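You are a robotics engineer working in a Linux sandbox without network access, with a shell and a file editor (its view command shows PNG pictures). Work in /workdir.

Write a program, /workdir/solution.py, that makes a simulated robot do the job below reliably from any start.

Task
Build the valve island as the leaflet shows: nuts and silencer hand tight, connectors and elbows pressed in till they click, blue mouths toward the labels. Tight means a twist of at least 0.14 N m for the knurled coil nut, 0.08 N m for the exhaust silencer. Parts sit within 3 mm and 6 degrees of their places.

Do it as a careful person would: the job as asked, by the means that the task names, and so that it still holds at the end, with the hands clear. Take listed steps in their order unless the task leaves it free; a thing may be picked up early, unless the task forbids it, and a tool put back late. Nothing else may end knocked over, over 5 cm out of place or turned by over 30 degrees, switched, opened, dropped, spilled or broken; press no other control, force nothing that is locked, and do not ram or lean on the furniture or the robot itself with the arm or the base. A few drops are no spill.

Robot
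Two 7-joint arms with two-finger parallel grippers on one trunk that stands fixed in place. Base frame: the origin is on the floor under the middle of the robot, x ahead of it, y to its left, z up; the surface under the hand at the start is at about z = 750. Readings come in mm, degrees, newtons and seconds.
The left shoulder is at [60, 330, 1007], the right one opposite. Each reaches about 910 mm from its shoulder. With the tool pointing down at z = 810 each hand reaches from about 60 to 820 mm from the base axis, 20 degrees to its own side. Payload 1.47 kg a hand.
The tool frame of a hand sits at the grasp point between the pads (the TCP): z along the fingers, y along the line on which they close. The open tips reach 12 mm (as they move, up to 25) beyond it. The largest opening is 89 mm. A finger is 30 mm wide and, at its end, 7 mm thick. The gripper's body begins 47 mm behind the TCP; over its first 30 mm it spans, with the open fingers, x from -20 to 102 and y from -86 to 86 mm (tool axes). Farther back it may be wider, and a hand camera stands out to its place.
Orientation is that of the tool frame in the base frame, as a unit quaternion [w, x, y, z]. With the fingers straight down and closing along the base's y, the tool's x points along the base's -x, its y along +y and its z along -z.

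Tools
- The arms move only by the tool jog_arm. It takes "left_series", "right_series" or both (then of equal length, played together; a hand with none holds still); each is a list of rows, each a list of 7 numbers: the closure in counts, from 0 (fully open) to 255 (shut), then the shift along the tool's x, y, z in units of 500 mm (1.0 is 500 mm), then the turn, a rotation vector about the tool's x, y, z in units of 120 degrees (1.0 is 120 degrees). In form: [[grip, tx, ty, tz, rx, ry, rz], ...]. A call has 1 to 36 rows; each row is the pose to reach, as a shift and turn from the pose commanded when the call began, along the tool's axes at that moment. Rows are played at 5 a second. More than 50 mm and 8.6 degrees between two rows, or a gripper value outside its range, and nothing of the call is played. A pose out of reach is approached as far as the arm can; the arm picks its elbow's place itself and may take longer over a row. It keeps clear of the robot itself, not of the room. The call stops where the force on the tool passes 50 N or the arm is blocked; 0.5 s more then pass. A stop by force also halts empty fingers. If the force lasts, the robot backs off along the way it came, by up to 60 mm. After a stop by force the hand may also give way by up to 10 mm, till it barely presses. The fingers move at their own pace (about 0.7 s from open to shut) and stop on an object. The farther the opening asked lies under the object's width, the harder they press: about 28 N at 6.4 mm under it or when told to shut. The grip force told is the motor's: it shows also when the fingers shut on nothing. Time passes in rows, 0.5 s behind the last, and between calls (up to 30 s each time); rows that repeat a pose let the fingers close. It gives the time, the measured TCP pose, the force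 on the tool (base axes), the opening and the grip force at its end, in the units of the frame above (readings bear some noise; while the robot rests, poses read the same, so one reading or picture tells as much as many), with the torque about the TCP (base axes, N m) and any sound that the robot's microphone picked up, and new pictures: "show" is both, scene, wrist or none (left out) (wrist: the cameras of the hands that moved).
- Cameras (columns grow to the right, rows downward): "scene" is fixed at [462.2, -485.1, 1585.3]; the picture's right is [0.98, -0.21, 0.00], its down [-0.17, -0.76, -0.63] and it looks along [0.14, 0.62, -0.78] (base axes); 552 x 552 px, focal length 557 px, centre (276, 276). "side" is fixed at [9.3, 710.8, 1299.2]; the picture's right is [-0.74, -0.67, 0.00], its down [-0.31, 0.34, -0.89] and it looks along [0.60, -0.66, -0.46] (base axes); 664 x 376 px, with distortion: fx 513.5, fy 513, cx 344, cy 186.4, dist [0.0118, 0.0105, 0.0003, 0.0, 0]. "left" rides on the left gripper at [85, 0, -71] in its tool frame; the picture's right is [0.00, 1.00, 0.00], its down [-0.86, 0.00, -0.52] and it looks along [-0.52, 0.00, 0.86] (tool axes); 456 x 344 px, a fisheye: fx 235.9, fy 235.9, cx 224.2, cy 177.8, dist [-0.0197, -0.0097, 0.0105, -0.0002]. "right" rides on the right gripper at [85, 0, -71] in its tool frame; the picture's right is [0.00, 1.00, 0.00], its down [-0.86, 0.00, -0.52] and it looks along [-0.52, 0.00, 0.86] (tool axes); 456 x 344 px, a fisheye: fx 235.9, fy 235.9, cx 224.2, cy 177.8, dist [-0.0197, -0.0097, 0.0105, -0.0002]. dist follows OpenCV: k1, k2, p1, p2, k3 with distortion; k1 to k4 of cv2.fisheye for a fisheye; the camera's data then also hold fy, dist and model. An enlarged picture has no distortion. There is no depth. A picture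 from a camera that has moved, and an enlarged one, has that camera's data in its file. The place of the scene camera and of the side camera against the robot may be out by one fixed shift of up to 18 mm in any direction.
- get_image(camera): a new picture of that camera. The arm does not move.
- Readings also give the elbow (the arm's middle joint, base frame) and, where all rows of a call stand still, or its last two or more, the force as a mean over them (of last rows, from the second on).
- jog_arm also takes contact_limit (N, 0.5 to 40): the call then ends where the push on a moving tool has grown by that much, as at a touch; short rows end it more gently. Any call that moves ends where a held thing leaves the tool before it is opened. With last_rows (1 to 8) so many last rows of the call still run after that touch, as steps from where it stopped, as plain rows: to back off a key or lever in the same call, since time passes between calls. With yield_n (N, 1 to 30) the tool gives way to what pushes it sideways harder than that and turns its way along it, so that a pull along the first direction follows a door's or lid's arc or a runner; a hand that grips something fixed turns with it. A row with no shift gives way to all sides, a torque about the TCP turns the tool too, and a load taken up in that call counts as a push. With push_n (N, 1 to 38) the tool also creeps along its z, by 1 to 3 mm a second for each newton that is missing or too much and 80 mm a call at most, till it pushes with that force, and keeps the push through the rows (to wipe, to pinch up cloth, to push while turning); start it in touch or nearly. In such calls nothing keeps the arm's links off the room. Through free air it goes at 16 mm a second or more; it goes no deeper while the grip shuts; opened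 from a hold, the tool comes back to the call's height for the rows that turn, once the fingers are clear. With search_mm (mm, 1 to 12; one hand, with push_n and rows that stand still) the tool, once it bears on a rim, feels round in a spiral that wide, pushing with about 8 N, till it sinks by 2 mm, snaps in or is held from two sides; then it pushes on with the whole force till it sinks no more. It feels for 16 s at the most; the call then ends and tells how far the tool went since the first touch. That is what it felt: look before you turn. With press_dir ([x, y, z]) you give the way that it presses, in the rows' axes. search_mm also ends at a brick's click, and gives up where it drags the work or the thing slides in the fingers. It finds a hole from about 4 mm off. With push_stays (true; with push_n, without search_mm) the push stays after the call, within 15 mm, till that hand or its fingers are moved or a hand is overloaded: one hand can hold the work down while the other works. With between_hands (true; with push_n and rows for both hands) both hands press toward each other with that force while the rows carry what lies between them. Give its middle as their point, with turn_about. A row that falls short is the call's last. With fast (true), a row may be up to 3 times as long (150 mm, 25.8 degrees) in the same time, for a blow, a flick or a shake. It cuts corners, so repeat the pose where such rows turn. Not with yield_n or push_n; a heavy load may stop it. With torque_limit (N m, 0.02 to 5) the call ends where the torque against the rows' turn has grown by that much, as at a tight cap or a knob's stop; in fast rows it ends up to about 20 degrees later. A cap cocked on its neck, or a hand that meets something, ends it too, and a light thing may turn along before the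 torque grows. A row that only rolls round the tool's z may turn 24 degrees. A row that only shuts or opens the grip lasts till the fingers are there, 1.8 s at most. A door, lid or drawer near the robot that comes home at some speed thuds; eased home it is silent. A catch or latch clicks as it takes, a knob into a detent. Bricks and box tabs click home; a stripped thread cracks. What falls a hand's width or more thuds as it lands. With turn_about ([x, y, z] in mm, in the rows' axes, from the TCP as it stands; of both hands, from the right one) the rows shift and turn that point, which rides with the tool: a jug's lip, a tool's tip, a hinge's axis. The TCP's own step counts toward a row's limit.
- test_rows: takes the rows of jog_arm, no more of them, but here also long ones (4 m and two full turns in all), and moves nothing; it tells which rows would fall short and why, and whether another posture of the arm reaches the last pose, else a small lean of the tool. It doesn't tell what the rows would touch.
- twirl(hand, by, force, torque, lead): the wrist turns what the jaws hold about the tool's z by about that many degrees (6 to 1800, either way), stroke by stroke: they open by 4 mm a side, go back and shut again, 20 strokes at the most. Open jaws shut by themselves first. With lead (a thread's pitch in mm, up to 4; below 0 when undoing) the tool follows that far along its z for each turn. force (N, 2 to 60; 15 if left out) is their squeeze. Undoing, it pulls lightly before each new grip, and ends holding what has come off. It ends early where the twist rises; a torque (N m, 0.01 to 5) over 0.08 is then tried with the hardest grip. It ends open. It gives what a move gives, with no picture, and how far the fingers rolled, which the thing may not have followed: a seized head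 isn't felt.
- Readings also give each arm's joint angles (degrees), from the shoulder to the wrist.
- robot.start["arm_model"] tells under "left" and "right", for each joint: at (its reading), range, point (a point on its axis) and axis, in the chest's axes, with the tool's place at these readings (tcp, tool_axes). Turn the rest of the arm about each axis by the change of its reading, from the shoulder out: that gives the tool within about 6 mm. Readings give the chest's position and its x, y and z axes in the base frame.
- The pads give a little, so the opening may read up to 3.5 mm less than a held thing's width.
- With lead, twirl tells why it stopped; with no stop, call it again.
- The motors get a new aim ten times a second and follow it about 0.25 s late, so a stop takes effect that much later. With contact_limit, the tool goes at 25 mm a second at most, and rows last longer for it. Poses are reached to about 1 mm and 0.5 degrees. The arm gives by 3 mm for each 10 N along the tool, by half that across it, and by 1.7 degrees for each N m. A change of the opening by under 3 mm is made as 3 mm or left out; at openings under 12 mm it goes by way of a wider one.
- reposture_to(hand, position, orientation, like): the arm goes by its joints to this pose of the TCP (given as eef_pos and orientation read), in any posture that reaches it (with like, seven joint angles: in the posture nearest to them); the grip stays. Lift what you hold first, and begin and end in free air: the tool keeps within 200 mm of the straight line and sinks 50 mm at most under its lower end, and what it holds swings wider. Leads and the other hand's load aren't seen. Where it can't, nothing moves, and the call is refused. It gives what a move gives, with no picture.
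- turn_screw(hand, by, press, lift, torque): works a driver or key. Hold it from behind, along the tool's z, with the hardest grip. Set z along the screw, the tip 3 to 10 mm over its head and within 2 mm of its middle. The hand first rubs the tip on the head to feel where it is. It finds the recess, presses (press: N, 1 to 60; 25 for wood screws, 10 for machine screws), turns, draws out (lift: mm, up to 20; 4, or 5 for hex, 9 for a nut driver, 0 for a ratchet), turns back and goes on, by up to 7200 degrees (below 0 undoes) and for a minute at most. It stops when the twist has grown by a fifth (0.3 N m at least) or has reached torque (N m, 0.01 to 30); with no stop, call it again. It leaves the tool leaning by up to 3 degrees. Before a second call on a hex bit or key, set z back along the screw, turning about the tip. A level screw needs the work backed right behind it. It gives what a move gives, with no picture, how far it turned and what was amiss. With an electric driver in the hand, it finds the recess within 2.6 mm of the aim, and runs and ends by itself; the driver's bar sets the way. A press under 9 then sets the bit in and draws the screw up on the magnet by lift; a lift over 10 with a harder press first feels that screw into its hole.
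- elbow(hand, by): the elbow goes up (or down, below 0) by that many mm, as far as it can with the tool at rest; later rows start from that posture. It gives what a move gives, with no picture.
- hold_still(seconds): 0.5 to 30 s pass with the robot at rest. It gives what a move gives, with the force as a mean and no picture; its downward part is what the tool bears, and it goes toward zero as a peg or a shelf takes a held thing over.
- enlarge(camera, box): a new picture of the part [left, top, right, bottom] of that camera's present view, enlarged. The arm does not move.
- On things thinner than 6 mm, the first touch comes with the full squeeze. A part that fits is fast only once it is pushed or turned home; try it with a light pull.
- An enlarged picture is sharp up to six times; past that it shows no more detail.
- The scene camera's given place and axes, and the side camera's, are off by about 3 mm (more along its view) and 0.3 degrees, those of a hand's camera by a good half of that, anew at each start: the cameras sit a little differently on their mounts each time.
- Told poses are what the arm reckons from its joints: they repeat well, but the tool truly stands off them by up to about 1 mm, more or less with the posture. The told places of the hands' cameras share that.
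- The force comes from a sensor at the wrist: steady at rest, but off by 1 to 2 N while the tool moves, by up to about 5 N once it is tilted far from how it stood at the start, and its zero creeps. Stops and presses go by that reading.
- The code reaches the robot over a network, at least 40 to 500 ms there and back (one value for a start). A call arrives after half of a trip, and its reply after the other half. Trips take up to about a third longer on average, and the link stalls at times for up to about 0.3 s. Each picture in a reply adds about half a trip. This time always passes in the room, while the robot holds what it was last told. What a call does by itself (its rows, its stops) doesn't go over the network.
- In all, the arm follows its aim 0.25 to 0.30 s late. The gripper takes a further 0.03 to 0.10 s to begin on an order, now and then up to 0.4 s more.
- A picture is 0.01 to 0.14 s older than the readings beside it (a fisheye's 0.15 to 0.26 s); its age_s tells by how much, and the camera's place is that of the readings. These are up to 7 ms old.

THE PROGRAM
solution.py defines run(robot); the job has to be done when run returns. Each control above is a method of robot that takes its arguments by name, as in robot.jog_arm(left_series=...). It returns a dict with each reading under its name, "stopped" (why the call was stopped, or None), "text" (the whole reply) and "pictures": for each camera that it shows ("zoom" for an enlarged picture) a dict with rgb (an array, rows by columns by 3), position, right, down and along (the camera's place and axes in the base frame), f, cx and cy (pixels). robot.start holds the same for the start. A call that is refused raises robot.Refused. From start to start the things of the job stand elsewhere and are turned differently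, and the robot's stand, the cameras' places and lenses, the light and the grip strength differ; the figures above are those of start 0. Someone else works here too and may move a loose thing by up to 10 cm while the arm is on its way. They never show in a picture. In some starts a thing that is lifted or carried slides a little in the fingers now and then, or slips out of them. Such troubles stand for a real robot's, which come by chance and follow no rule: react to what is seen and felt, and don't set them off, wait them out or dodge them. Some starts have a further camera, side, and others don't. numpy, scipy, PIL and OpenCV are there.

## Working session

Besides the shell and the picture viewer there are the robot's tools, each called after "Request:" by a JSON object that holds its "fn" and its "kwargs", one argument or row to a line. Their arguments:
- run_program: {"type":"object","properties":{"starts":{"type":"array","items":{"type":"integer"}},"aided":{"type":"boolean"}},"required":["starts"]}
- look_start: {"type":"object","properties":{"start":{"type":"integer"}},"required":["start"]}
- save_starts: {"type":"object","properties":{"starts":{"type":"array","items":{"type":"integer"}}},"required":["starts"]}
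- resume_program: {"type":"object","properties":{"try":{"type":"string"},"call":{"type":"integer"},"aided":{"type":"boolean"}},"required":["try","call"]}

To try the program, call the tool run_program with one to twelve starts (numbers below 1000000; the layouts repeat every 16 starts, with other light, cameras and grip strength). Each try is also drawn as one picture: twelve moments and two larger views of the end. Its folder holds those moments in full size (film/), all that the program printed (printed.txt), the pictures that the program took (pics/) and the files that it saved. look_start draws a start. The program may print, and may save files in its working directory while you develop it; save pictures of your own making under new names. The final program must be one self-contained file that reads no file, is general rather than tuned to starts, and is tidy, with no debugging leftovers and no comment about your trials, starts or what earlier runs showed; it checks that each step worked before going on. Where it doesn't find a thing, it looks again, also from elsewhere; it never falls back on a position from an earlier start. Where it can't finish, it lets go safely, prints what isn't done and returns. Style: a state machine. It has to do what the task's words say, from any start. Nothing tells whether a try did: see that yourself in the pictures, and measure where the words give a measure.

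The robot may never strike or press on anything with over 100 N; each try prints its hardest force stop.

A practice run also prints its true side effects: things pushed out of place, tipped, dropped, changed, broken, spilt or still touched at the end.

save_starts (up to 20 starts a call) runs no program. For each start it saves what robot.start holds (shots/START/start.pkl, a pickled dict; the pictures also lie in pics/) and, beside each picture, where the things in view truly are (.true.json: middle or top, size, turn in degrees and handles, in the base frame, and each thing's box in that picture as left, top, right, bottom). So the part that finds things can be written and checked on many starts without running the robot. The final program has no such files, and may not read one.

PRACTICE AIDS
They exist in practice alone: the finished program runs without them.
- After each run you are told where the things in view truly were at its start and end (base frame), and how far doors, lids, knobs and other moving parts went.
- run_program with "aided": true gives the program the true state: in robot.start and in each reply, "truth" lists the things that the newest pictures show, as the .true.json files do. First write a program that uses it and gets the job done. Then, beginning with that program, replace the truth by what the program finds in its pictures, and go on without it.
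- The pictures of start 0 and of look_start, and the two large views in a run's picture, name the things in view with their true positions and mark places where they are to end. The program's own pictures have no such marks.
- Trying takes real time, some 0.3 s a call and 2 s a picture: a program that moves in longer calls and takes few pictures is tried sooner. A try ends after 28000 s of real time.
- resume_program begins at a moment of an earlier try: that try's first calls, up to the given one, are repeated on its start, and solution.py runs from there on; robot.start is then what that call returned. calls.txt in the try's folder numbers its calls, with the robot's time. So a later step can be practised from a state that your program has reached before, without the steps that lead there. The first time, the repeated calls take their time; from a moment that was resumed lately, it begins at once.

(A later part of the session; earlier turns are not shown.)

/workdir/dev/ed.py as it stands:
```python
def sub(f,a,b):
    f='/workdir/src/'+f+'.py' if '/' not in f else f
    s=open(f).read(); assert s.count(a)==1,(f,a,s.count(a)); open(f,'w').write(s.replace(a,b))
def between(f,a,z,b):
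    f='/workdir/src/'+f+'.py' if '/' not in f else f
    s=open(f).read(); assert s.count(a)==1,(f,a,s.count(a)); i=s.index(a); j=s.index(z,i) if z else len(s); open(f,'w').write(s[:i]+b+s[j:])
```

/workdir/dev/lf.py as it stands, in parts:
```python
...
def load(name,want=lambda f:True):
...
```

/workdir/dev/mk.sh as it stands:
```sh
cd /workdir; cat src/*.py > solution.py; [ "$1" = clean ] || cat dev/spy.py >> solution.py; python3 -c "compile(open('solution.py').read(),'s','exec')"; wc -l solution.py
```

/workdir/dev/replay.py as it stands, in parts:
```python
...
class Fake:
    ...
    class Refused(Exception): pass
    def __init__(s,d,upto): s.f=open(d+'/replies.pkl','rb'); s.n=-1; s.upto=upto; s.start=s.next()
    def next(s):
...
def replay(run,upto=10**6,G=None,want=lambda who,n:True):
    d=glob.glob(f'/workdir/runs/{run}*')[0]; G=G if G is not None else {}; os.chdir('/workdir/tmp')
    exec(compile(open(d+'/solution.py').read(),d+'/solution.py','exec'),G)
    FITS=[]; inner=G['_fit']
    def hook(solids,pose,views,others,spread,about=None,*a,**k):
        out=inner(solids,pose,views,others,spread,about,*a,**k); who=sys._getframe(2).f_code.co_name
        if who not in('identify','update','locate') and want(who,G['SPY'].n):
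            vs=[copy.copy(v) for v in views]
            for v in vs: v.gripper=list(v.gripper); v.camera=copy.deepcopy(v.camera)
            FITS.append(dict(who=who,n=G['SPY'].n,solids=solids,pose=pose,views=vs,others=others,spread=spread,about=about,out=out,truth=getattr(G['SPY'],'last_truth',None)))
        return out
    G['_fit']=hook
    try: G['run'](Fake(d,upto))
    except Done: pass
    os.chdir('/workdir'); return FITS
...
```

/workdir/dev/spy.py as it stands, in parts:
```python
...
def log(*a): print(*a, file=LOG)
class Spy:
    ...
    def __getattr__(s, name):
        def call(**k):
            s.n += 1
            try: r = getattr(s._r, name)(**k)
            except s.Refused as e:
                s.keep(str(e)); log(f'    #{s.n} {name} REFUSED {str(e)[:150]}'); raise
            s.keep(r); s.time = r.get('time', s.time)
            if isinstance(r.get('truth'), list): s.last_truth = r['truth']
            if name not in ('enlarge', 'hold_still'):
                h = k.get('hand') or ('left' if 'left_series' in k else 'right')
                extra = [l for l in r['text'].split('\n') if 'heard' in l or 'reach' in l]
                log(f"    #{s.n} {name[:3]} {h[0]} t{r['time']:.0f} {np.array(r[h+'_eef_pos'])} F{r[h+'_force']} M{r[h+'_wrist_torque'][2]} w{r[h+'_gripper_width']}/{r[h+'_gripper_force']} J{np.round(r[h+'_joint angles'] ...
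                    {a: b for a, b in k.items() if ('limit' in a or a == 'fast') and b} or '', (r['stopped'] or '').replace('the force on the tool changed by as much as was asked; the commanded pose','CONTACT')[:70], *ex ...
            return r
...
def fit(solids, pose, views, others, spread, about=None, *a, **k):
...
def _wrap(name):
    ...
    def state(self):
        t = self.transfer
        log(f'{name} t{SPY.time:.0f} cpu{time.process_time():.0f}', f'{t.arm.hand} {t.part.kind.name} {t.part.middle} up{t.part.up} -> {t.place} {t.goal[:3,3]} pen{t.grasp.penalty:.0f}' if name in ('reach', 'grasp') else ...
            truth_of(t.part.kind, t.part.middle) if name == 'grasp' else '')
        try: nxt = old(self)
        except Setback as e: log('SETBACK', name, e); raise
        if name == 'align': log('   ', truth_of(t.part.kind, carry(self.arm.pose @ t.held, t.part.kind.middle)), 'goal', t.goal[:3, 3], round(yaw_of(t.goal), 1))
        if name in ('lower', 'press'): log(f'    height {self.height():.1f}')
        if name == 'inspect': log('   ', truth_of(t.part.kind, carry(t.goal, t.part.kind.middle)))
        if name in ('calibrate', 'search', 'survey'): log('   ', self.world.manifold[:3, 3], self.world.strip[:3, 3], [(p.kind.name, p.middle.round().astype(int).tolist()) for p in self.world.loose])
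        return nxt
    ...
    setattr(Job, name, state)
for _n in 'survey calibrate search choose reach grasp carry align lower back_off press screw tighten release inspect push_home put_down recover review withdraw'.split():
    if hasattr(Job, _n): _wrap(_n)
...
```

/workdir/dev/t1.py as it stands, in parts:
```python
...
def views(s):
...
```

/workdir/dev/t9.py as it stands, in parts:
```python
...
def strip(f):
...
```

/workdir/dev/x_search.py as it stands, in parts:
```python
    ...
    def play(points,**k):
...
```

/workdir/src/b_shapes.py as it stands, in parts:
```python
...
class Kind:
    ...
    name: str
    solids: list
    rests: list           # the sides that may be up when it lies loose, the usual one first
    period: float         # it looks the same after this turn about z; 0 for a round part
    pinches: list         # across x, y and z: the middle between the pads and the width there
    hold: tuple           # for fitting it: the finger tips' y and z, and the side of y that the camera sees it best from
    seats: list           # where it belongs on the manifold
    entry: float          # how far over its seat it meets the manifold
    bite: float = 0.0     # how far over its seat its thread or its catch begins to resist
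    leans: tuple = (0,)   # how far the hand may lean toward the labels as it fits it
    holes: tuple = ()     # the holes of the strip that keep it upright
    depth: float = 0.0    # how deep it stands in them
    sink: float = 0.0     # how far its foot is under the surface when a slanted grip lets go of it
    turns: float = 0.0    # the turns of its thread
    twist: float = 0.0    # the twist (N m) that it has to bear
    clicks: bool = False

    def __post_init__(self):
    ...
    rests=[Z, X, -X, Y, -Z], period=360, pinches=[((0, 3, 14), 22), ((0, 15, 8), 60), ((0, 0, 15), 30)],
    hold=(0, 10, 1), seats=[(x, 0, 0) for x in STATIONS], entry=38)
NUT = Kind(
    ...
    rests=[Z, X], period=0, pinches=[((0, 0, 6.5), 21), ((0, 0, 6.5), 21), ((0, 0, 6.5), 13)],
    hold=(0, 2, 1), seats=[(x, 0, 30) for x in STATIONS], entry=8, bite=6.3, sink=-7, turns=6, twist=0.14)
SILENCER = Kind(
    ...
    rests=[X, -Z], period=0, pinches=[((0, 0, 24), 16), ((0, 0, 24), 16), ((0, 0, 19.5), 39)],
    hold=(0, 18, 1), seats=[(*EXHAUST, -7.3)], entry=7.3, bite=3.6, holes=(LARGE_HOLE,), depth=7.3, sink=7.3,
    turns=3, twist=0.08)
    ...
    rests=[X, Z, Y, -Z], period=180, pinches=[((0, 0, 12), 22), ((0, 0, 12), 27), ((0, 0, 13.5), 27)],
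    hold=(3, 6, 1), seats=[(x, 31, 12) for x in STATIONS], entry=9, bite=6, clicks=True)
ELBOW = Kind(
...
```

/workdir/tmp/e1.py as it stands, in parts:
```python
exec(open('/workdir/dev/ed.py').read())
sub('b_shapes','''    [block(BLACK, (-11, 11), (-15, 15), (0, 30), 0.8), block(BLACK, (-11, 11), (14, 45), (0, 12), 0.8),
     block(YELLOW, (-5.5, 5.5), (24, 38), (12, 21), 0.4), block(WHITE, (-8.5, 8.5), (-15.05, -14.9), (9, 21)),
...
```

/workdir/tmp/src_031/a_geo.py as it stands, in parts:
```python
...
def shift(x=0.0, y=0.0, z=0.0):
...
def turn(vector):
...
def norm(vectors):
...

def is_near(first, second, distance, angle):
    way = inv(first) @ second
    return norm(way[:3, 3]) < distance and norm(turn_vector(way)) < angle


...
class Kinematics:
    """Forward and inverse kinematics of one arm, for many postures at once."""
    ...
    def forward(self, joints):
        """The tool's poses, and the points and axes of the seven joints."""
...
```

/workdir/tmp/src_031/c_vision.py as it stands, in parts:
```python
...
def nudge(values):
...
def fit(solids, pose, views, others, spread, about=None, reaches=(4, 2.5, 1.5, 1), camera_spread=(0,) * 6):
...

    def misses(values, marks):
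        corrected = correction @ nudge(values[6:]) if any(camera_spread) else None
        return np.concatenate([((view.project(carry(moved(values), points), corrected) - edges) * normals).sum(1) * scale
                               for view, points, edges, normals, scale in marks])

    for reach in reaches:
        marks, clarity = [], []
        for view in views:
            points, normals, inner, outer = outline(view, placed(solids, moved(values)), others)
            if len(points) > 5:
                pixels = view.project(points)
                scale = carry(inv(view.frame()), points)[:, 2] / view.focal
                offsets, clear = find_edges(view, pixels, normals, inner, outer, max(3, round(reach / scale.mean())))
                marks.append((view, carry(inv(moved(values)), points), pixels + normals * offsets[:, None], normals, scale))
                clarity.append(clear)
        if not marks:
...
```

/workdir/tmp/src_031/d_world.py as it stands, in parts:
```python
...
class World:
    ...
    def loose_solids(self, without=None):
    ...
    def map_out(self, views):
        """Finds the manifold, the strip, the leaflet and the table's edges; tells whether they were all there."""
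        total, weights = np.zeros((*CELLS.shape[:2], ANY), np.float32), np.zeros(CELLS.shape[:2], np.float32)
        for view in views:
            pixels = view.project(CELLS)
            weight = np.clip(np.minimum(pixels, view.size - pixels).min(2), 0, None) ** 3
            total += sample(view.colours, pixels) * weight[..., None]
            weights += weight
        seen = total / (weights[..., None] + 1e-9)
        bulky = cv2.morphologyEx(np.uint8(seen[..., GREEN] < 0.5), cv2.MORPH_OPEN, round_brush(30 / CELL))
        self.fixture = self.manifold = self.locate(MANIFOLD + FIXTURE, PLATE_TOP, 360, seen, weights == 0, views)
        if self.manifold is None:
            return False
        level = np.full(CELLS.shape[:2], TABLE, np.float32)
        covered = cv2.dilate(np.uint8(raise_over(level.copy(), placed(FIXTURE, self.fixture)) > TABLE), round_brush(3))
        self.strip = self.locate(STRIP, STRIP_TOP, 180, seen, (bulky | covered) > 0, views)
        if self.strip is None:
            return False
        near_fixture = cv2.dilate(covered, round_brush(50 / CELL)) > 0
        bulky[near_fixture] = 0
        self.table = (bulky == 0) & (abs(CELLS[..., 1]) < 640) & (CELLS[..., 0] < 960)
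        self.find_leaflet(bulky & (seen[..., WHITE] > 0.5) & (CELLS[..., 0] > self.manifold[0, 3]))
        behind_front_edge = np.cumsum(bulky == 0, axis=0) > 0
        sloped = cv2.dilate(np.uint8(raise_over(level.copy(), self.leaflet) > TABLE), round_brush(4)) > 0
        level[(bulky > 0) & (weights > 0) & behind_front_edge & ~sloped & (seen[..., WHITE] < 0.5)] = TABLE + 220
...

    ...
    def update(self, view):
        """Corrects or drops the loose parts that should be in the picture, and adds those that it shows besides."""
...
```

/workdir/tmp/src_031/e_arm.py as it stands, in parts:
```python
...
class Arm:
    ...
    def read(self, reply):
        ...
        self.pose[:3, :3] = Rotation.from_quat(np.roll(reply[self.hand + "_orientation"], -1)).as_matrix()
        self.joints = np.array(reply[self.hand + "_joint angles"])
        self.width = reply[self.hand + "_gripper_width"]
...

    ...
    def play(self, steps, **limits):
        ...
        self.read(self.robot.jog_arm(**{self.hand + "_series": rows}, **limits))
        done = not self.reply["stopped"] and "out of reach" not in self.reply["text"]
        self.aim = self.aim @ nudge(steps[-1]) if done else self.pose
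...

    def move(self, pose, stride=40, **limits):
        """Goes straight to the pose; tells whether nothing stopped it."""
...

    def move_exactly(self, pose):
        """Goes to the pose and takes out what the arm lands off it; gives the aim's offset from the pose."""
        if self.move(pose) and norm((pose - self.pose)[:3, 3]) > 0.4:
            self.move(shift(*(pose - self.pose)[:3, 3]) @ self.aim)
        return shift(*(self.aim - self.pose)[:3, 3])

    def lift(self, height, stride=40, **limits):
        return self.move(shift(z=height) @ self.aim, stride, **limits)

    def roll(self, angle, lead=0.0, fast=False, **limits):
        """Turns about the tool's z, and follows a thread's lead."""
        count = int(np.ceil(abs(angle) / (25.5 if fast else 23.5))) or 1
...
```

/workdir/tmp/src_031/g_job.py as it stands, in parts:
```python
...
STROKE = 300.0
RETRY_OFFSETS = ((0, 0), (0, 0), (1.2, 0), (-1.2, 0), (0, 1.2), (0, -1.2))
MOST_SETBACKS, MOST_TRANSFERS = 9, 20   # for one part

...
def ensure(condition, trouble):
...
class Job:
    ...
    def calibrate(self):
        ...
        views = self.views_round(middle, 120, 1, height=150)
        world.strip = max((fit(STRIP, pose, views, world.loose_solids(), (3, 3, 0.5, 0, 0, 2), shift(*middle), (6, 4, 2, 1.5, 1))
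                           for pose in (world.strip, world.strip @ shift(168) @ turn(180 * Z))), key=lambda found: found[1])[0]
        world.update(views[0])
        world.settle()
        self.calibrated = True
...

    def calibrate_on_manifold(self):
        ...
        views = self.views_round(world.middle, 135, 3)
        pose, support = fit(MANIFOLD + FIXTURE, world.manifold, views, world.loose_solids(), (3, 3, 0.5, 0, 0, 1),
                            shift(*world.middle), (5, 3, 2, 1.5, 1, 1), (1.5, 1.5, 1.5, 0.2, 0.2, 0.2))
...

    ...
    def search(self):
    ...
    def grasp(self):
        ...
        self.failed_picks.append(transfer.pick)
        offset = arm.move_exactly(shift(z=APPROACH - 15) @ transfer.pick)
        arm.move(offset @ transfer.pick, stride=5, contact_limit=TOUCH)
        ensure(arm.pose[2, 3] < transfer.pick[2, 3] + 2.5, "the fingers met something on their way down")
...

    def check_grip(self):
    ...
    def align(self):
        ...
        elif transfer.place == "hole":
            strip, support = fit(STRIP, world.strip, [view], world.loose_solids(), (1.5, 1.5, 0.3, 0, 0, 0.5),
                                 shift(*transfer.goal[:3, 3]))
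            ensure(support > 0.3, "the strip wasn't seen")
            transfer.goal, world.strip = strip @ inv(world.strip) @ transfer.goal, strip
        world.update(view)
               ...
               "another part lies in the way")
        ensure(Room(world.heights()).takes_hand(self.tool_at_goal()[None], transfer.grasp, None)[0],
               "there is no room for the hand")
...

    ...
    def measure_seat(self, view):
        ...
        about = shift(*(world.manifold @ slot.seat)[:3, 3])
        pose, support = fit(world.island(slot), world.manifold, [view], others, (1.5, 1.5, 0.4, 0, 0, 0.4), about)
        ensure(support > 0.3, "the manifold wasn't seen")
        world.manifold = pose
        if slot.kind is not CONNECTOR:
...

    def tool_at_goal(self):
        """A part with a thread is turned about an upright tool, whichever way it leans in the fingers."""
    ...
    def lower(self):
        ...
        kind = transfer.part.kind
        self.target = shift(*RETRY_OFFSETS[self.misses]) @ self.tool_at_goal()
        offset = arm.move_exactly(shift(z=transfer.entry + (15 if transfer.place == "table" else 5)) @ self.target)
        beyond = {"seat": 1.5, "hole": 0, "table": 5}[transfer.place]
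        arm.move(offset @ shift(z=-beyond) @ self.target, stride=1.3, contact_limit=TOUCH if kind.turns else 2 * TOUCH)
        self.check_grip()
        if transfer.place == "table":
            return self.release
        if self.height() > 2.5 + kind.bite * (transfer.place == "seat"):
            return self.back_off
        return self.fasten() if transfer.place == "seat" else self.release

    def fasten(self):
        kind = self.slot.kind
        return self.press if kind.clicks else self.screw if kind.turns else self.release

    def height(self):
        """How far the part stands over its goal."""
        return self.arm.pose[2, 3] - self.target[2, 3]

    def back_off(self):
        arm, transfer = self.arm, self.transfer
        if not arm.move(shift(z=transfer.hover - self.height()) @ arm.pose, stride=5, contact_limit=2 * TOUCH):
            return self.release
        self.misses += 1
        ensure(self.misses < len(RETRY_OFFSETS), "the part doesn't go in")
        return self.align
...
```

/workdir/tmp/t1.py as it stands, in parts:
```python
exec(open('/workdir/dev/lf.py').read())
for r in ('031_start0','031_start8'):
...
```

```bash
cd /workdir && cat > tmp/e2.py <<'EOF'
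exec(open('/workdir/dev/ed.py').read())
# frames
sub('a_geo','''def is_near(''','''def at_height(pose, z):
    return shift(z=z - pose[2, 3]) @ pose


def is_near(''')
# kinds
sub('b_shapes','''    bite: float = 0.0     # how far over its seat its thread or its catch begins to resist
''','''    bite: float           # it has gone in if it bears no higher than this over its seat
''')
sub('b_shapes','entry=38)','entry=38, bite=1.5)')
sub('b_shapes','bite=6.3','bite=7.4'); sub('b_shapes','bite=3.6','bite=5.8'); sub('b_shapes','entry=9, bite=6,','entry=8, bite=7.3,'); sub('b_shapes','bite=2,','bite=4,')
# table mask
sub('d_world','''        self.table = (bulky == 0) & (abs(CELLS[..., 1]) < 640) & (CELLS[..., 0] < 960)
''','''        behind_front_edge = np.cumsum(bulky == 0, axis=0) * CELL > 20
        self.table = (bulky == 0) & behind_front_edge & (abs(CELLS[..., 1]) < 640) & (CELLS[..., 0] < 960)
''')
sub('d_world','''        behind_front_edge = np.cumsum(bulky == 0, axis=0) > 0
        sloped''','''        sloped''')
# arm
between('e_arm','''        done = not self.reply["stopped"]''','''    def move(self''','''        stop, end = self.reply["stopped"] or "", self.aim @ nudge(steps[-1])
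        done = not stop and "out of reach" not in self.reply["text"] and "push_n" not in limits
        if "on the row's line" in stop:
            line, gone = (end - self.aim)[:3, 3], (self.pose - self.aim)[:3, 3]
            self.aim = shift(*line * (line @ gone) / (line @ line + 1e-9) - gone) @ self.pose
        else:
            self.aim = end if done else self.pose
        return done

''')
between('e_arm','''    def move_exactly''','''    def lift''','''    def move_exactly(self, pose):
        """Goes to the pose, a second time if it lands farther off than the arm's scatter explains."""
        if self.move(pose) and norm((pose - self.pose)[:2, 3]) > 1:
            self.aim = self.pose
            self.move(pose)

    def feel_round(self):
        """Bears down lightly and circles till what is held sinks in."""
        self.play([np.zeros(6)] * 2, push_n=4, search_mm=3, press_dir=(-self.pose[2, :3]).tolist())

''')
# job
between('g_job','''        world.strip = max((fit(STRIP''','''        world.update(views[0])''','''        strip = max((fit(STRIP, pose, views, world.loose_solids(), (3, 3, 0.5, 0, 0, 2), shift(*middle), (6, 4, 2, 1.5, 1))
                     for pose in (world.strip, world.strip @ shift(168) @ turn(180 * Z))), key=lambda found: found[1])[0]
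        world.strip = at_height(strip, STRIP_TOP)
''')
between('g_job','''        pose, support = fit(MANIFOLD + FIXTURE, world.manifold, views''','''        for view in views:''','''        known = views, world.loose_solids(), (3, 3, 0.5, 0, 0, 1), shift(*world.middle)
        pose = max((fit(MANIFOLD + FIXTURE, pose, *known, (5, 3, 2, 1.5))
                    for pose in (world.manifold, world.manifold @ shift(176, -4) @ turn(180 * Z))), key=lambda found: found[1])[0]
        pose, support = fit(MANIFOLD + FIXTURE, at_height(pose, PLATE_TOP), *known, (5, 3, 2, 1.5, 1, 1),
                            camera_spread=(1.5, 1.5, 1.5, 0.2, 0.2, 0.2))
        ensure(support > 0.4, "the manifold wasn't seen well enough")
        world.fixture = world.manifold = at_height(pose, PLATE_TOP)
''')
sub('g_job','''        offset = arm.move_exactly(shift(z=APPROACH - 15) @ transfer.pick)
        arm.move(offset @ transfer.pick, stride=5, contact_limit=TOUCH)''','''        arm.move_exactly(shift(z=APPROACH - 15) @ transfer.pick)
        arm.move(transfer.pick, stride=5, contact_limit=TOUCH)''')
sub('g_job','''(1.5, 1.5, 0.3, 0, 0, 0.5),''','''(1.5, 1.5, 0.6, 0, 0, 0.5),''')
sub('g_job','''transfer.goal, world.strip = strip @ inv(world.strip) @ transfer.goal, strip''',
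'''transfer.goal = at_height(strip @ inv(world.strip) @ transfer.goal, strip[2, 3] - kind.sink)
            world.strip = at_height(strip, STRIP_TOP)''')
sub('g_job','''others, (1.5, 1.5, 0.4, 0, 0, 0.4), about)
        ensure(support > 0.3, "the manifold wasn't seen")
        world.manifold = pose''','''others, (1.5, 1.5, 0.6, 0, 0, 0.4), about)
        ensure(support > 0.3, "the manifold wasn't seen")
        world.manifold = at_height(pose, PLATE_TOP)''')
between('g_job','''        offset = arm.move_exactly(shift(z=transfer.entry''','''    def height(self)''','''        arm.move_exactly(shift(z=transfer.entry + (15 if transfer.place == "table" else 5)) @ self.target)
        beyond = {"seat": 1.5, "hole": 0, "table": 5}[transfer.place]
        arm.move(shift(z=-beyond) @ self.target, stride=1.3, contact_limit=TOUCH if kind.turns else 2 * TOUCH)
        self.check_grip()
        if transfer.place == "table":
            return self.release
        return self.fasten() or (self.feel if self.height() < transfer.entry + 3 else self.back_off)

    def feel(self):
        """Feels round for the hole, again on each ledge that the part comes down on."""
        before = self.height()
        self.arm.feel_round()
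        self.check_grip()
        return self.fasten() or (self.feel if self.height() < before - 2 else self.back_off)

    def fasten(self):
        """The state that follows once the part has gone in; None while it hasn't."""
        kind, seated = self.transfer.part.kind, self.transfer.place == "seat"
        if self.height() > (kind.bite if seated else 2.5):
            return None
        return self.press if seated and kind.clicks else self.screw if seated and kind.turns else self.release

''')
sub('g_job','RETRY_OFFSETS = ((0, 0), (0, 0), (1.2, 0), (-1.2, 0), (0, 1.2), (0, -1.2))\nMOST_SETBACKS, MOST_TRANSFERS = 9, 20','MOST_MISSES, MOST_SETBACKS, MOST_TRANSFERS = 3, 9, 20')
sub('g_job','shift(*RETRY_OFFSETS[self.misses]) @ self.tool_at_goal()','self.tool_at_goal()')
sub('g_job','self.misses < len(RETRY_OFFSETS)','self.misses < MOST_MISSES')
sub('g_job','''(1.5, 1.5, 0.4, 0, 0, 0.4),
                             shift(*world.middle))[0]''','''(1.5, 1.5, 0.6, 0, 0, 0.4),
                             shift(*world.middle))[0]''')
sub('/workdir/dev/spy.py',"if name in ('lower', 'press'): log(f'    height {self.height():.1f}')","if name in ('lower', 'press', 'feel'): log(f'    height {self.height():.1f} off {(self.arm.pose - self.target)[:2, 3]}')")
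sub('/workdir/dev/spy.py',"lower back_off","lower feel retake back_off")
sub('/workdir/dev/spy.py',"if ('limit' in a or a == 'fast') and b}","if ('limit' in a or a in ('fast', 'search_mm')) and b}")
EOF
python3 tmp/e2.py && sh dev/mk.sh
```

```text
1727 solution.py
```

Request:
{"fn": "run_program", "kwargs": {
  "starts": [5,2],
  "aided": true
}}

```text
start 5: the program ran to its end; ended at 1925 s after 953 calls; force stops 0; side effects: none; picture: runs/035_start5/film.png
truly, at the start (base frame, mm): valve coil middle [389.0, 166.0, 765.0], turned 57.0 degrees; valve coil middle [659.0, 245.0, 765.0], turned 148.0 degrees; valve coil middle [494.0, 256.0, 765.0], turned -95.0 degrees; valve coil middle [676.0, -55.0, 765.0], turned 162.0 degrees; knurled coil nut middle [404.0, 68.0, 756.0], turned -51.0 degrees; knurled coil nut middle [513.0, -164.0, 756.0], turned -70.0 degrees; knurled coil nut middle [538.0, 331.0, 756.0], turned -106.0 degrees; knurled coil nut middle [367.0, 268.0, 756.0], turned 15.0 degrees; coil connector middle [475.0, -327.0, 761.0], turned 161.0 degrees; coil connector middle [560.0, -198.0, 761.0], turned -83.0 degrees; coil connector middle [422.0, -178.0, 761.0], turned -159.0 degrees; coil connector middle [696.0, -174.0, 761.0], turned -145.0 degrees; air elbow middle [655.0, -337.0, 757.0], turned 82.0 degrees; air elbow middle [387.0, -245.0, 757.0], turned -51.0 degrees; air elbow middle [670.0, 77.0, 757.0], turned 81.0 degrees; air elbow middle [472.0, -251.0, 757.0], turned 68.0 degrees
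truly, at the end (base frame, mm): valve coil middle [527.0, 66.0, 797.0], turned -91.0 degrees; valve coil middle [527.0, -23.0, 797.0], turned -91.0 degrees; valve coil middle [527.0, 22.0, 797.0], turned -90.0 degrees; valve coil middle [528.0, 111.0, 797.0], turned -91.0 degrees; knurled coil nut middle [512.0, 67.0, 818.0], turned -44.0 degrees; knurled coil nut middle [512.0, 112.0, 818.0], turned -22.0 degrees; knurled coil nut middle [512.0, -23.0, 818.0], turned -174.0 degrees; knurled coil nut middle [512.0, 22.0, 818.0], turned 40.0 degrees; coil connector middle [543.0, 22.0, 807.0], turned 89.0 degrees; coil connector middle [543.0, 66.0, 808.0], turned 89.0 degrees; coil connector middle [544.0, 111.0, 808.0], turned 89.0 degrees; coil connector middle [543.0, -24.0, 808.0], turned 89.0 degrees; air elbow middle [472.0, -23.0, 789.0], turned -90.0 degrees; air elbow middle [473.0, 67.0, 789.0], turned -90.0 degrees; air elbow middle [473.0, 22.0, 789.0], turned -91.0 degrees; air elbow middle [473.0, 112.0, 789.0], turned -90.0 degrees
carry: the arm was stopped on its way
Not fitted: coil

start 2: the program ran to its end; ended at 1124 s after 563 calls; force stops 0; side effects: none; picture: runs/035_start2/film.png
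truly, at the start (base frame, mm): valve coil middle [277.0, 152.0, 765.0], turned -48.0 degrees; valve coil middle [445.0, 259.0, 765.0], turned -174.0 degrees; valve coil middle [615.0, 291.0, 765.0], turned 5.0 degrees; valve coil middle [549.0, 364.0, 765.0], turned -9.0 degrees; knurled coil nut middle [396.0, 174.0, 756.0], turned 155.0 degrees; knurled coil nut middle [364.0, 52.0, 756.0], turned 35.0 degrees; knurled coil nut middle [470.0, -141.0, 756.0], turned -129.0 degrees; knurled coil nut middle [666.0, 169.0, 756.0], turned 119.0 degrees; coil connector middle [678.0, 2.0, 761.0], turned -86.0 degrees; coil connector middle [253.0, -144.0, 761.0], turned -24.0 degrees; coil connector middle [546.0, -300.0, 761.0], turned -124.0 degrees; coil connector middle [665.0, -235.0, 761.0], turned 6.0 degrees; air elbow middle [668.0, 227.0, 757.0], turned -10.0 degrees; air elbow middle [620.0, -336.0, 757.0], turned 104.0 degrees; air elbow middle [384.0, -213.0, 757.0], turned -45.0 degrees; air elbow middle [521.0, -202.0, 757.0], turned 130.0 degrees
truly, at the end (base frame, mm): valve coil middle [527.0, 22.0, 797.0], turned -90.0 degrees; valve coil middle [527.0, 111.0, 797.0], turned -90.0 degrees; valve coil middle [527.0, 67.0, 797.0], turned -90.0 degrees; valve coil middle [527.0, -23.0, 797.0], turned -90.0 degrees; knurled coil nut middle [512.0, 67.0, 818.0], turned 154.0 degrees; knurled coil nut middle [512.0, 22.0, 818.0], turned 79.0 degrees; knurled coil nut middle [512.0, 112.0, 818.0], turned -39.0 degrees; knurled coil nut middle [512.0, -23.0, 818.0], turned 98.0 degrees; coil connector middle [543.0, 111.0, 808.0], turned 89.0 degrees; coil connector middle [360.0, -120.0, 763.0], turned -150.0 degrees; coil connector middle [546.0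, -300.0, 761.0], turned -124.0 degrees; coil connector middle [665.0, -235.0, 761.0], turned 6.0 degrees; air elbow middle [668.0, 227.0, 757.0], turned -10.0 degrees; air elbow middle [620.0, -336.0, 757.0], turned 104.0 degrees; air elbow middle [384.0, -213.0, 757.0], turned -45.0 degrees; air elbow middle [521.0, -202.0, 757.0], turned 130.0 degrees
release: the hand didn't come free
search: the arm was stopped on its way
search: the arm was stopped on its way
search: the arm was stopped on its way
search: the arm was stopped on its way
search: the arm was stopped on its way
search: the arm was stopped on its way
search: the arm was stopped on its way
search: the arm was stopped on its way
withdraw: the arm was stopped on its way
withdraw: the arm was stopped on its way
withdraw: the arm was stopped on its way
withdraw: the arm was stopped on its way
withdraw: the arm was stopped on its way
Not fitted: connector, connector, connector, elbow, elbow, elbow, elbow
```

```bash
cd /workdir; cat > dev/sum.py <<'EOF'
"""sum.py run : a short account of each try of that run"""
import re,sys,glob,collections
for d in sorted(sum((glob.glob(f'/workdir/runs/{r}*') for r in sys.argv[1:]),[])):
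    try: L=open(d+'/log.txt').read().split('\n')
    except OSError: print(d,'no log'); continue
    print(d.split('/')[-1],[l for l in L if l.startswith('END')],open(d+'/printed.txt').read().strip().split('\n')[-1][:150])
    out={}; st=None; key=None; ev=[]; n=0; sup=collections.defaultdict(list); cnt=collections.Counter()
    for l in L:
        m=re.match(r'    #(\d+)',l)
        if m: n=int(m[1])
        if l and l[0]!=' ': st=l.split()[0]; cnt[st]+=1
        if l.startswith('grasp'): w=l.split(); key=(w[4],re.search(r'-> (\w+)',l)[1]); hand=w[3][0]
        if l.startswith('put_down'): key=(key[0],'table')
        if l.startswith('    height') and st!='press':
            h=l.split()[1]; off=','.join(re.search(r'\[(.*)\]',l)[1].split())
            if st=='lower': out.setdefault(key,[]).append(hand+h)
            else: out[key][-1]+=f'>{h}({off})'
        if l.startswith('SETBACK') or 'REFUSED' in l or l.startswith(('put_down','search','back_off','retake','Trace')): ev.append(f'#{n} '+l.strip()[:70].split(' cpu')[0]+f' [{key and key[0]}]')
        m=re.match(r'    fit (\S+) #\d+ support (\S+)',l)
        if m and m[1]!='<genexpr>': sup[m[1]].append(float(m[2]))
    print('   ',' | '.join(f"{k[0][:4]} {k[1]} {' '.join(v) if k[1]!='table' else len(v)}" for k,v in out.items()))
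    print('    min support',{k[:14]:min(v) for k,v in sup.items()},'reach',cnt['reach'],'grasp',cnt['grasp'])
    for e in ev[:14]: print('   ',e)
EOF
python3 dev/sum.py 035
```

```text
035_start2 ['END t1124 cpu49 calls 563 setbacks 14'] Not fitted: connector, connector, connector, elbow, elbow, elbow, elbow
    coil seat l-0.4 l26.9>-0.4(-0.5,0.4) r27.0>-0.5(-0.3,0.5) l0.0 | nut seat l5.7 l5.8 l6.3 l6.2 | sile table 1 | sile hole r1.7 | sile seat r3.4 | conn table 2 | conn seat l5.9
    min support {'calibrate_on_m': 0.86, 'calibrate_on_f': 0.86, 'measure_hold': 0.64, 'measure_seat': 0.33, 'sits_well': 0.69, 'align': 0.81} reach 14 grasp 14
    #526 #526 reposture_to REFUSED it found no way there; nothing moved [connector]
    #537 SETBACK release the hand didn't come free [connector]
    #538 search t1096 [connector]
    #539 SETBACK search the arm was stopped on its way [connector]
    #540 search t1098 [connector]
    #541 SETBACK search the arm was stopped on its way [connector]
    #542 search t1100 [connector]
    #543 SETBACK search the arm was stopped on its way [connector]
    #544 search t1103 [connector]
    #545 SETBACK search the arm was stopped on its way [connector]
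    #546 search t1105 [connector]
    #547 SETBACK search the arm was stopped on its way [connector]
    #548 search t1107 [connector]
    #549 SETBACK search the arm was stopped on its way [connector]
035_start5 ['END t1925 cpu85 calls 953 setbacks 0'] Not fitted: coil
    coil seat r-0.4 r26.8>-0.1(-0.2,0.5) l26.5>-0.3(-0.3,0.9) l-0.6 | nut seat l6.4 l6.5 r6.2 l6.5 | sile table 1 | sile hole r0.7 | sile seat r3.7 | conn table 5 | conn seat l6.7 r5.9 r5.7 l5.8 | elbo hole l6.1>-2.2(0.7,0.2) l5.8>-1.5(1.9,3.5) r-0.1 l-0.2 | elbo seat l14.8>1.7(-0.2,0.1) r1.2 r1.2 l14.4>1.4(-1.8,0.2) | elbo table 2
    min support {'calibrate_on_m': 0.87, 'calibrate_on_f': 0.87, 'measure_hold': 0.57, 'measure_seat': 0.34, 'sits_well': 0.59, 'align': 0.77, 'review': 0.84} reach 32 grasp 31
    #570 #570 reposture_to REFUSED it found no way there; nothing moved [connector]
    #641 #641 reposture_to REFUSED it found no way there; nothing moved [connector]
    #664 SETBACK carry the arm was stopped on its way [connector]
    #666 search t1369 [connector]
    #908 #908 reposture_to REFUSED it found no way there; nothing moved [elbow]
```

```bash
cd /workdir && grep -n -A32 "#522 " runs/035_start2/log.txt | cut -c1-260; echo; grep -B14 -A8 "SETBACK" runs/035_start5/log.txt | cut -c1-260; grep -A30 "^review" runs/035_start5/log.txt | cut -c1-200
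```

```text
630:    #522 jog l t1069 [ 264.3 -149.9  779.7] F[-0.8, -0.5, 0.7] M-0.05 w34.8/0.1 J[59, 43, 1, 87, 16, 76, 28] {'contact_limit': 5.0} 
631-    #523 jog l t1070 [ 264.4 -149.8  779.8] F[-0.5, -0.2, 0.5] M-0.02 w26.8/24.9 J[59, 43, 1, 87, 16, 76, 28]  
632-    #524 jog l t1072 [ 264.  -149.7  797.4] F[-0.8, -0.1, 0.4] M-0.03 w26.8/25.0 J[59, 41, 1, 87, 16, 78, 28] {'contact_limit': 12} 
633-carry t1072 cpu49  
634-    #525 jog l t1074 [ 263.7 -149.5  829.8] F[-0.7, -0.4, 0.6] M-0.05 w26.8/24.6 J[58, 38, 2, 86, 16, 81, 30]  
635-    #526 reposture_to REFUSED it found no way there; nothing moved
636-    #527 jog l t1076 [ 278.6 -113.2  806.8] F[-1.0, -0.2, 0.5] M-0.06 w26.8/25.0 J[69, 38, -6, 89, 2, 81, 54]  
637-    #528 jog l t1078 [303.2 -95.4 803.8] F[-0.9, -0.6, 0.8] M-0.05 w26.8/24.4 J[82, 39, -16, 92, -11, 79, 78]  
638-    #529 jog l t1080 [ 329.  -100.6  816.7] F[-0.4, -0.6, 0.6] M0.03 w26.8/25.2 J[93, 41, -24, 96, -24, 74, 103]  
639-    #530 jog l t1082 [ 333.5 -108.7  823.3] F[-0.8, -0.8, 0.9] M0.02 w26.8/24.9 J[96, 40, -26, 97, -28, 72, 110]   left hand out of reach, approached as far as the arm can: row 2 (row 2: the arm would meet the other arm; short by 9.0 mm and 6.0 degrees)
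640-    #531 jog l t1083 [ 333.2 -108.5  808.2] F[-0.6, -0.7, 0.8] M0.03 w26.8/24.9 J[96, 42, -26, 97, -28, 71, 111]  
641-align t1083 cpu49  
642-    TRUTH [345.0, -97.0, 793.0] yaw -148.0 tilt 20 z [775.0, 812.0] vs [344.5 -96.9 792.2] goal [ 360. -120.  750.] -150.0
643-lower t1084 cpu49  
644-    #534 jog l t1087 [ 343.2 -129.8  791.5] F[-0.4, -0.9, 0.8] M0.09 w26.8/24.5 J[104, 49, -31, 98, -37, 65, 132]  
645-    #535 jog l t1091 [ 343.9 -129.7  775.6] F[-2.5, 1.2, 9.7] M0.14 w26.8/25.0 J[103, 51, -30, 97, -37, 65, 133] {'contact_limit': 10.0} 
646-    height -0.9 off [ 0.1 -0.3]
647-release t1091 cpu49  
648-    #536 jog l t1093 [ 343.9 -129.8  775.5] F[-0.3, -0.9, 0.8] M0.09 w35.2/0.1 J[103, 51, -30, 97, -37, 65, 133]  
649-    #537 jog l t1095 [ 344.  -128.9  806.8] F[-0.7, -0.7, 0.7] M0.05 w35.2/0.1 J[104, 47, -31, 99, -38, 66, 131]   left hand out of reach, approached as far as the arm can: row 4 (row 4: the arm would meet the other arm; short by 5.0 mm and 0.0 degrees)
650-SETBACK release the hand didn't come free
651-recover t1095 cpu49  
652-    #538 jog l t1096 [ 343.9 -129.   806.5] F[-0.7, -0.8, 0.8] M0.05 w35.2/0.0 J[104, 47, -31, 99, -38, 66, 131] {'contact_limit': 28.0}  left hand out of reach, approached as far as the arm can: row 1 (row 1: the arm would meet the other arm; short by 5.0
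653-search t1096 cpu49  
654-    #539 jog l t1097 [ 343.9 -129.   806.5] F[-0.6, -0.8, 0.9] M0.06 w35.2/0.1 J[104, 47, -31, 99, -38, 66, 131]   left hand out of reach, approached as far as the arm can: row 1 (row 1: the arm would meet the other arm; short by 18.0 mm and 0.0 degrees)
655-SETBACK search the arm was stopped on its way
656-recover t1097 cpu49  
657-    #540 jog l t1098 [ 343.9 -129.   806.5] F[-0.6, -0.9, 0.8] M0.07 w35.2/0.1 J[104, 47, -31, 99, -38, 66, 131] {'contact_limit': 28.0}  left hand out of reach, approached as far as the arm can: row 1 (row 1: the arm would meet the other arm; short by 5.0
658-search t1098 cpu49  
659-    #541 jog l t1099 [ 343.9 -129.   806.5] F[-0.6, -0.7, 0.9] M0.05 w35.2/0.1 J[104, 47, -31, 99, -38, 66, 131]   left hand out of reach, approached as far as the arm can: row 1 (row 1: the arm would meet the other arm; short by 18.0 mm and 0.0 degrees)
660-SETBACK search the arm was stopped on its way
661-recover t1099 cpu49  
662-    #542 jog l t1100 [ 343.9 -129.   806.5] F[-0.8, -0.8, 1.0] M0.05 w35.2/0.1 J[104, 47, -31, 99, -38, 66, 131] {'contact_limit': 28.0}  left hand out of reach, approached as far as the arm can: row 1 (row 1: the arm would meet the other arm; short by 5.0

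choose t1342 cpu52  
reach t1342 cpu52 right connector [ 500.  -340.   763.4] up[0. 0. 1.] -> seat [543.8 -23.6 794. ] pen0 
    #653 jog l t1344 [ 499.8 -325.1  827.5] F[-0.3, -0.1, 0.2] M0.03 w35.2/0.0 J[40, 63, 24, 57, -3, 39, 139]  
    #654 rep l t1347 [ 304.7  444.2 1017.9] F[-0.4, -0.1, 0.2] M0.01 w35.2/0.1 J[-26, -42, 0, 144, 0, 78, 138]  
    #655 jog r t1348 [ 304.5 -444.7 1018.1] F[0.3, -0.2, -0.6] M0.01 w30.4/0.0 J[-26, -42, 0, 144, 0, 78, 101]  
    #656 rep r t1352 [ 503.3 -339.5  841.3] F[0.1, -0.2, -0.2] M0.01 w30.4/0.1 J[-4, 6, 3, 132, 0, 42, -1]  
grasp t1353 cpu52 right connector [ 500.7 -340.2  763.4] up[0. 0. 1.] -> seat [543.8 -23.6 794. ] pen0 TRUTH [500.0, -340.0, 763.0] yaw 90.0 tilt 0 z [750.0, 777.0] vs [ 500.7 -340.2  763.4]
    #659 jog r t1356 [ 503.8 -340.   826. ] F[0.1, -0.2, -0.1] M0.02 w30.4/0.0 J[-4, 8, 3, 133, -1, 39, -1]  
    #660 jog r t1358 [ 503.8 -340.2  780.9] F[0.2, -0.2, 0.0] M0.01 w30.4/0.1 J[-4, 14, 2, 134, -1, 32, 0] {'contact_limit': 5.0} 
    #661 jog r t1360 [ 503.8 -340.2  781. ] F[0.3, -0.3, 0.2] M0.01 w22.1/27.7 J[-4, 14, 2, 134, -1, 32, 0]  
    #662 jog r t1362 [ 503.7 -340.1  799.1] F[0.2, -0.3, -0.5] M0.01 w22.1/28.2 J[-4, 12, 2, 134, -1, 35, 0] {'contact_limit': 12} 
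carry t1362 cpu52  
    #663 jog r t1363 [ 503.3 -340.1  831.2] F[0.2, -0.5, -0.5] M0.01 w22.1/27.8 J[-4, 7, 2, 133, -1, 40, -1]  
    #664 rep r t1365 [551.4 -51.4 877.3] F[-0.8, 1.9, -0.1] M0.01 w0.0/21.5 J[30, 24, 0, 101, 0, 56, 29]  stopped (right hand): the held thing left the tool; the commanded pose
SETBACK carry the arm was stopped on its way
recover t1365 cpu52  
    #665 jog r t1367 [552.8 -56.5 877.3] F[0.2, -0.5, -0.3] M0.01 w30.1/0.1 J[30, 23, 0, 101, 0, 56, 29]  
    #666 jog r t1369 [554.3 -60.8 889.5] F[0.3, -0.4, 0.0] M0.01 w30.1/0.1 J[29, 22, -1, 101, 0, 58, 29] {'contact_limit': 28.0} 
search t1369 cpu52  
    #667 rep r t1371 [ 375.4 -335.2 1110.3] F[0.2, -0.5, -0.2] M0.01 w30.1/0.1 J[-1, -31, 0, 122, 0, 89, -1]  
    #668 jog r t1372 [ 375.6 -335.2 1110.1] F[0.2, -0.6, -0.2] M0.01 w88.3/0.0 J[-1, -31, 0, 122, 0, 89, -1]  
    #673 rep r t1379 [ 511.2 -335.4 1089.9] F[0.1, -1.8, -0.3] M0.08 w89.0/0.1 J[-1, -17, 0, 119, 0, 64, -1]  
    #678 rep r t1385 [ 652.1 -334.6 1077. ] F[0.4, -3.0, -0.4] M0.25 w89.0/0.1 J[0, 1, 0, 110, 1, 40, -1]  
review t1904 cpu83  
    #945 jog l t1908 [478.1 -23.2 865.5] F[0.0, -0.3, 0.5] M0.01 w89.0/0.0 J[36, 20, 5, 108, -3, 51, -138]  
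    #946 rep l t1910 [ 528.5   54.9 1022.2] F[0.1, -0.5, 0.3] M0.01 w89.0/0.0 J[30, 13, 1, 92, 0, 75, -89]  
    #949 rep l t1915 [ 506.8   26.7 1021.7] F[0.1, -0.4, 0.3] M0.0 w89.0/0.1 J[37, 12, -3, 93, 1, 75, -6]  
    #950 rep l t1917 [ 483.9    0.9 1021.8] F[-0.1, -0.5, 0.2] M0.01 w89.0/0.1 J[40, 11, -2, 94, 0, 75, 78]  
    fit review #952 support 0.84 moved [ 1.1 -0.  -0.8] [ 0.  0. -0.]
    fit sits_well #952 support 0.65 moved [ 0.5 -0.8  2.8] [ 0.1  1.2 -0. ]
    fit sits_well #952 support 0.73 moved [0.3 0.  0. ] [ 0.3  0.  -0.9]
    fit sits_well #952 support 0.59 moved [0.6 0.3 0.6] [-0.1  0.2  0.8]
    fit sits_well #952 support 0.72 moved [ 0.7  0.1 -0.2] [ 0.1 -0.   0.9]
    fit sits_well #952 support 0.79 moved [-0.   0.1 -0.3] [-0.2 -0.1 -0. ]
    fit sits_well #952 support 0.91 moved [-0.1  0.1 -0.6] [-0.1 -0.   0. ]
    fit sits_well #952 support 0.78 moved [ 0.1  0.1 -0. ] [-0.1 -0.1 -0. ]
    fit sits_well #952 support 0.81 moved [ 0.1 -0.  -0.3] [-0.1 -0.2 -0. ]
    fit sits_well #952 support 0.94 moved [-0.   0.1 -0.8] [ 0.2 -0.2 -0. ]
    fit sits_well #952 support 0.93 moved [ 0.1 -0.1 -0.4] [0.2 0.3 0.1]
    fit sits_well #952 support 0.93 moved [-0.1 -0.5  0.3] [ 0.2 -0.1 -1.1]
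    fit sits_well #952 support 0.92 moved [0.  0.3 0.4] [-0.2  0.1 -0.1]
    fit sits_well #952 support 0.91 moved [ 0.1 -0.1  0.6] [-0.1 -0.1 -0.3]
    fit sits_well #952 support 0.87 moved [-0.2 -0.1 -0.1] [ 0.   0.  -0.6]
    fit sits_well #952 support 0.85 moved [-0.1 -0.  -0.4] [-0.1 -0.4 -0.7]
    fit sits_well #952 support 0.91 moved [-0.1 -0.3 -0.4] [-0.3 -0.4 -0.9]
    fit sits_well #952 support 0.92 moved [-0.   0.1  0.3] [-0.2 -0.3  1.4]
withdraw t1919 cpu85  
    #953 rep l t1925 [ 305.8  443.8 1017.5] F[-0.1, -0.3, 0.3] M0.02 w89.0/0.0 J[-26, -42, 0, 144, 0, 78, 77]  
END t1925 cpu85 calls 953 setbacks 0
```

```bash
cd /workdir && cat > tmp/t6.py <<'EOF'
exec(open('/workdir/dev/lf.py').read())
import re
def replies(run):
    f=open(glob.glob(f'/workdir/runs/{run}*')[0]+'/replies.pkl','rb'); R=[]
    while 1:
        try: R.append(pickle.load(f))
        except EOFError: return R
R=replies('035_start2'); K={h:Kinematics(R[0],h) for h in('left','right')}
for n in (525,527,529,530,535,537):
    for h in K:
        T,P,A=K[h].forward(np.array(R[n][h+'_joint angles'])); 
        if h=='left' or n==525: print(n,h,'tcp',T[0,:3,3],'z',T[0,:3,2],'x',T[0,:3,0],'pts',P[0,[0,1,3,5,6]].round().tolist())
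print(R[537]['text'])
EOF
python3 tmp/t6.py; grep -h -B2 -A4 REFUSED runs/03[015]*/log.txt | cut -c1-150 | head -90
```

```text
525 left tcp [ 264.11 -149.55  829.93] z [-0.45  0.21 -0.87] x [ 0.79 -0.36 -0.5 ] pts [[60.0, 330.0, 1007.0], [60.0, 330.0, 1007.0], [175.0, 140.0, 1205.0], [339.0, -143.0, 1077.0], [332.0, -180.0, 960.0]]
525 right tcp [ 304.76 -444.36 1017.58] z [-0.  0. -1.] x [-0.79 -0.61  0.  ] pts [[60.0, -330.0, 1007.0], [60.0, -330.0, 1007.0], [-80.0, -261.0, 1261.0], [237.0, -412.0, 1265.0], [305.0, -445.0, 1167.0]]
527 left tcp [ 278.1  -113.24  807.14] z [-0.18  0.43 -0.88] x [ 0.97 -0.09 -0.24] pts [[60.0, 330.0, 1007.0], [60.0, 330.0, 1007.0], [144.0, 124.0, 1205.0], [291.0, -161.0, 1061.0], [305.0, -178.0, 939.0]]
529 left tcp [ 328.73 -100.73  816.49] z [ 0.47  0.56 -0.68] x [0.77 0.12 0.63] pts [[60.0, 330.0, 1007.0], [60.0, 330.0, 1007.0], [68.0, 102.0, 1198.0], [194.0, -176.0, 1024.0], [258.0, -184.0, 919.0]]
530 left tcp [ 333.14 -109.25  823.79] z [ 0.56  0.52 -0.65] x [0.69 0.15 0.71] pts [[60.0, 330.0, 1007.0], [60.0, 330.0, 1007.0], [58.0, 103.0, 1199.0], [180.0, -174.0, 1021.0], [250.0, -188.0, 921.0]]
535 left tcp [ 343.39 -130.38  775.6 ] z [ 0.75  0.43 -0.5 ] x [0.43 0.25 0.87] pts [[60.0, 330.0, 1007.0], [60.0, 330.0, 1007.0], [29.0, 74.0, 1156.0], [152.0, -176.0, 943.0], [231.0, -195.0, 850.0]]
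537 left tcp [ 343.61 -129.52  807.02] z [ 0.75  0.43 -0.5 ] x [0.43 0.25 0.87] pts [[60.0, 330.0, 1007.0], [60.0, 330.0, 1007.0], [28.0, 86.0, 1174.0], [151.0, -174.0, 973.0], [231.0, -194.0, 882.0]]
time: 1094.8
left_eef_pos: [344.0, -128.9, 806.8]
left_orientation: [-0.129, 0.836, 0.225, 0.485]
left_force: [-0.7, -0.7, 0.7]
left_wrist_torque: [-0.01, 0.03, 0.05]
left_gripper_width: 35.2
left_gripper_force: 0.1
left_joint angles: [103.8, 46.9, -31.2, 98.6, -37.6, 66.5, 131.1]
left_elbow: [28.0, 86.0, 1173.9]
left hand out of reach, approached as far as the arm can: row 4 (row 4: the arm would meet the other arm; short by 5.0 mm and 0.0 degrees)
right_eef_pos: [304.9, -444.2, 1017.6]
right_orientation: [-0.001, -0.323, 0.946, 0.001]
right_force: [-0.4, -0.4, 0.0]
right_wrist_torque: [0.06, -0.06, 0.0]
right_gripper_width: 35.2
right_gripper_force: 0.1
right_joint angles: [-26.0, -41.7, 0.7, 143.8, 0.5, 78.2, 116.7]
right_elbow: [-80.0, -261.1, 1261.0]
left joints allow a turn about the tool's z of: [0.0, 0.0]
chest position: [0.0, -0.1, 1007.1]
chest axes: [[1.0, 0.0, 0.0], [0.0, 1.0, 0.0], [0.0, 0.0, 1.0]]
carry t1072 cpu49  
    #525 jog l t1074 [ 263.7 -149.5  829.8] F[-0.7, -0.4, 0.6] M-0.05 w26.8/24.6 J[58, 38, 2, 86, 16, 81, 30]  
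    #526 reposture_to REFUSED it found no way there; nothing moved
    #527 jog l t1076 [ 278.6 -113.2  806.8] F[-1.0, -0.2, 0.5] M-0.06 w26.8/25.0 J[69, 38, -6, 89, 2, 81, 54]  
    #528 jog l t1078 [303.2 -95.4 803.8] F[-0.9, -0.6, 0.8] M-0.05 w26.8/24.4 J[82, 39, -16, 92, -11, 79, 78]  
    #529 jog l t1080 [ 329.  -100.6  816.7] F[-0.4, -0.6, 0.6] M0.03 w26.8/25.2 J[93, 41, -24, 96, -24, 74, 103]  
    #530 jog l t1082 [ 333.5 -108.7  823.3] F[-0.8, -0.8, 0.9] M0.02 w26.8/24.9 J[96, 40, -26, 97, -28, 72, 110]   left hand out of reach, approached 
--
    #568 rep r t1174 [ 304.1 -444.  1017.4] F[0.0, -0.2, -0.2] M0.02 w30.1/0.0 J[-25, -42, 0, 144, 0, 78, 41]  
    #569 jog l t1176 [ 304.8  444.  1017.9] F[-0.2, -0.3, 0.2] M0.02 w34.9/0.1 J[-24, -42, 0, 144, 0, 78, 24]  
    #570 reposture_to REFUSED it found no way there; nothing moved
    #571 jog l t1179 [ 459.4  420.1 1030.4] F[-0.4, -0.2, 0.3] M0.03 w34.9/0.0 J[-23, -20, 17, 128, -11, 64, 40]  
    #572 jog l t1181 [ 610.7  257.1 1010.9] F[-0.5, -0.3, 0.1] M0.05 w34.9/0.0 J[-16, 6, 35, 111, -44, 57, 73]  
    #573 jog l t1184 [638.  -29.9 951.6] F[-0.5, -0.3, 0.5] M0.06 w34.9/0.1 J[14, 33, 37, 94, -81, 60, 100]  
    #574 jog l t1187 [ 454.6 -321.4  836.7] F[-0.1, -0.2, 0.3] M0.07 w34.9/0.1 J[43, 57, 36, 80, -111, 58, 115]  
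--
carry t1318 cpu52  
    #640 jog l t1320 [ 545.  -218.9  825.6] F[-0.4, 0.1, 0.0] M0.04 w26.9/27.7 J[66, 51, -11, 82, -77, 43, 120]  
    #641 reposture_to REFUSED it found no way there; nothing moved
    #642 jog l t1322 [ 537.8 -222.8  809.6] F[-0.3, 0.1, 0.0] M0.02 w26.9/28.3 J[59, 52, -3, 75, -56, 45, 124]  
    #643 jog l t1324 [ 522.  -245.   803.7] F[-0.2, -0.2, 0.0] M0.03 w26.9/27.6 J[52, 55, 6, 68, -38, 47, 129]  
    #644 jog l t1326 [ 506.  -282.   818.1] F[-0.4, 0.0, -0.1] M0.02 w26.9/28.5 J[45, 58, 16, 62, -20, 46, 135]  
    #645 jog l t1329 [ 500.4 -325.1  859.5] F[-0.4, -0.2, 0.1] M0.04 w26.9/28.2 J[39, 61, 26, 56, -4, 42, 140]  
--
carry t1830 cpu80  
    #907 jog l t1832 [ 548.  -291.7  859.4] F[0.2, -0.5, 0.0] M0.04 w29.1/28.1 J[54, 55, 1, 62, -21, 37, -142]  
    #908 reposture_to REFUSED it found no way there; nothing moved
    #909 jog l t1834 [ 600.5 -164.1  828.9] F[0.4, -0.2, 0.2] M-0.01 w29.1/27.9 J[37, 53, 6, 65, 2, 50, -132]  
    #910 jog l t1837 [613.8 -83.  841.7] F[0.2, -0.4, 0.2] M-0.01 w29.1/27.6 J[19, 51, 14, 70, 24, 60, -121]  
    #911 jog l t1839 [642.9 -25.4 913.7] F[0.3, -0.5, 0.2] M-0.04 w29.1/28.3 J[1, 49, 22, 74, 48, 68, -111]  
    #912 jog l t1841 [642.8 -25.3 825.5] F[0.3, -0.5, 0.3] M-0.05 w29.1/28.3 J[2, 57, 21, 73, 49, 64, -118]  
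```

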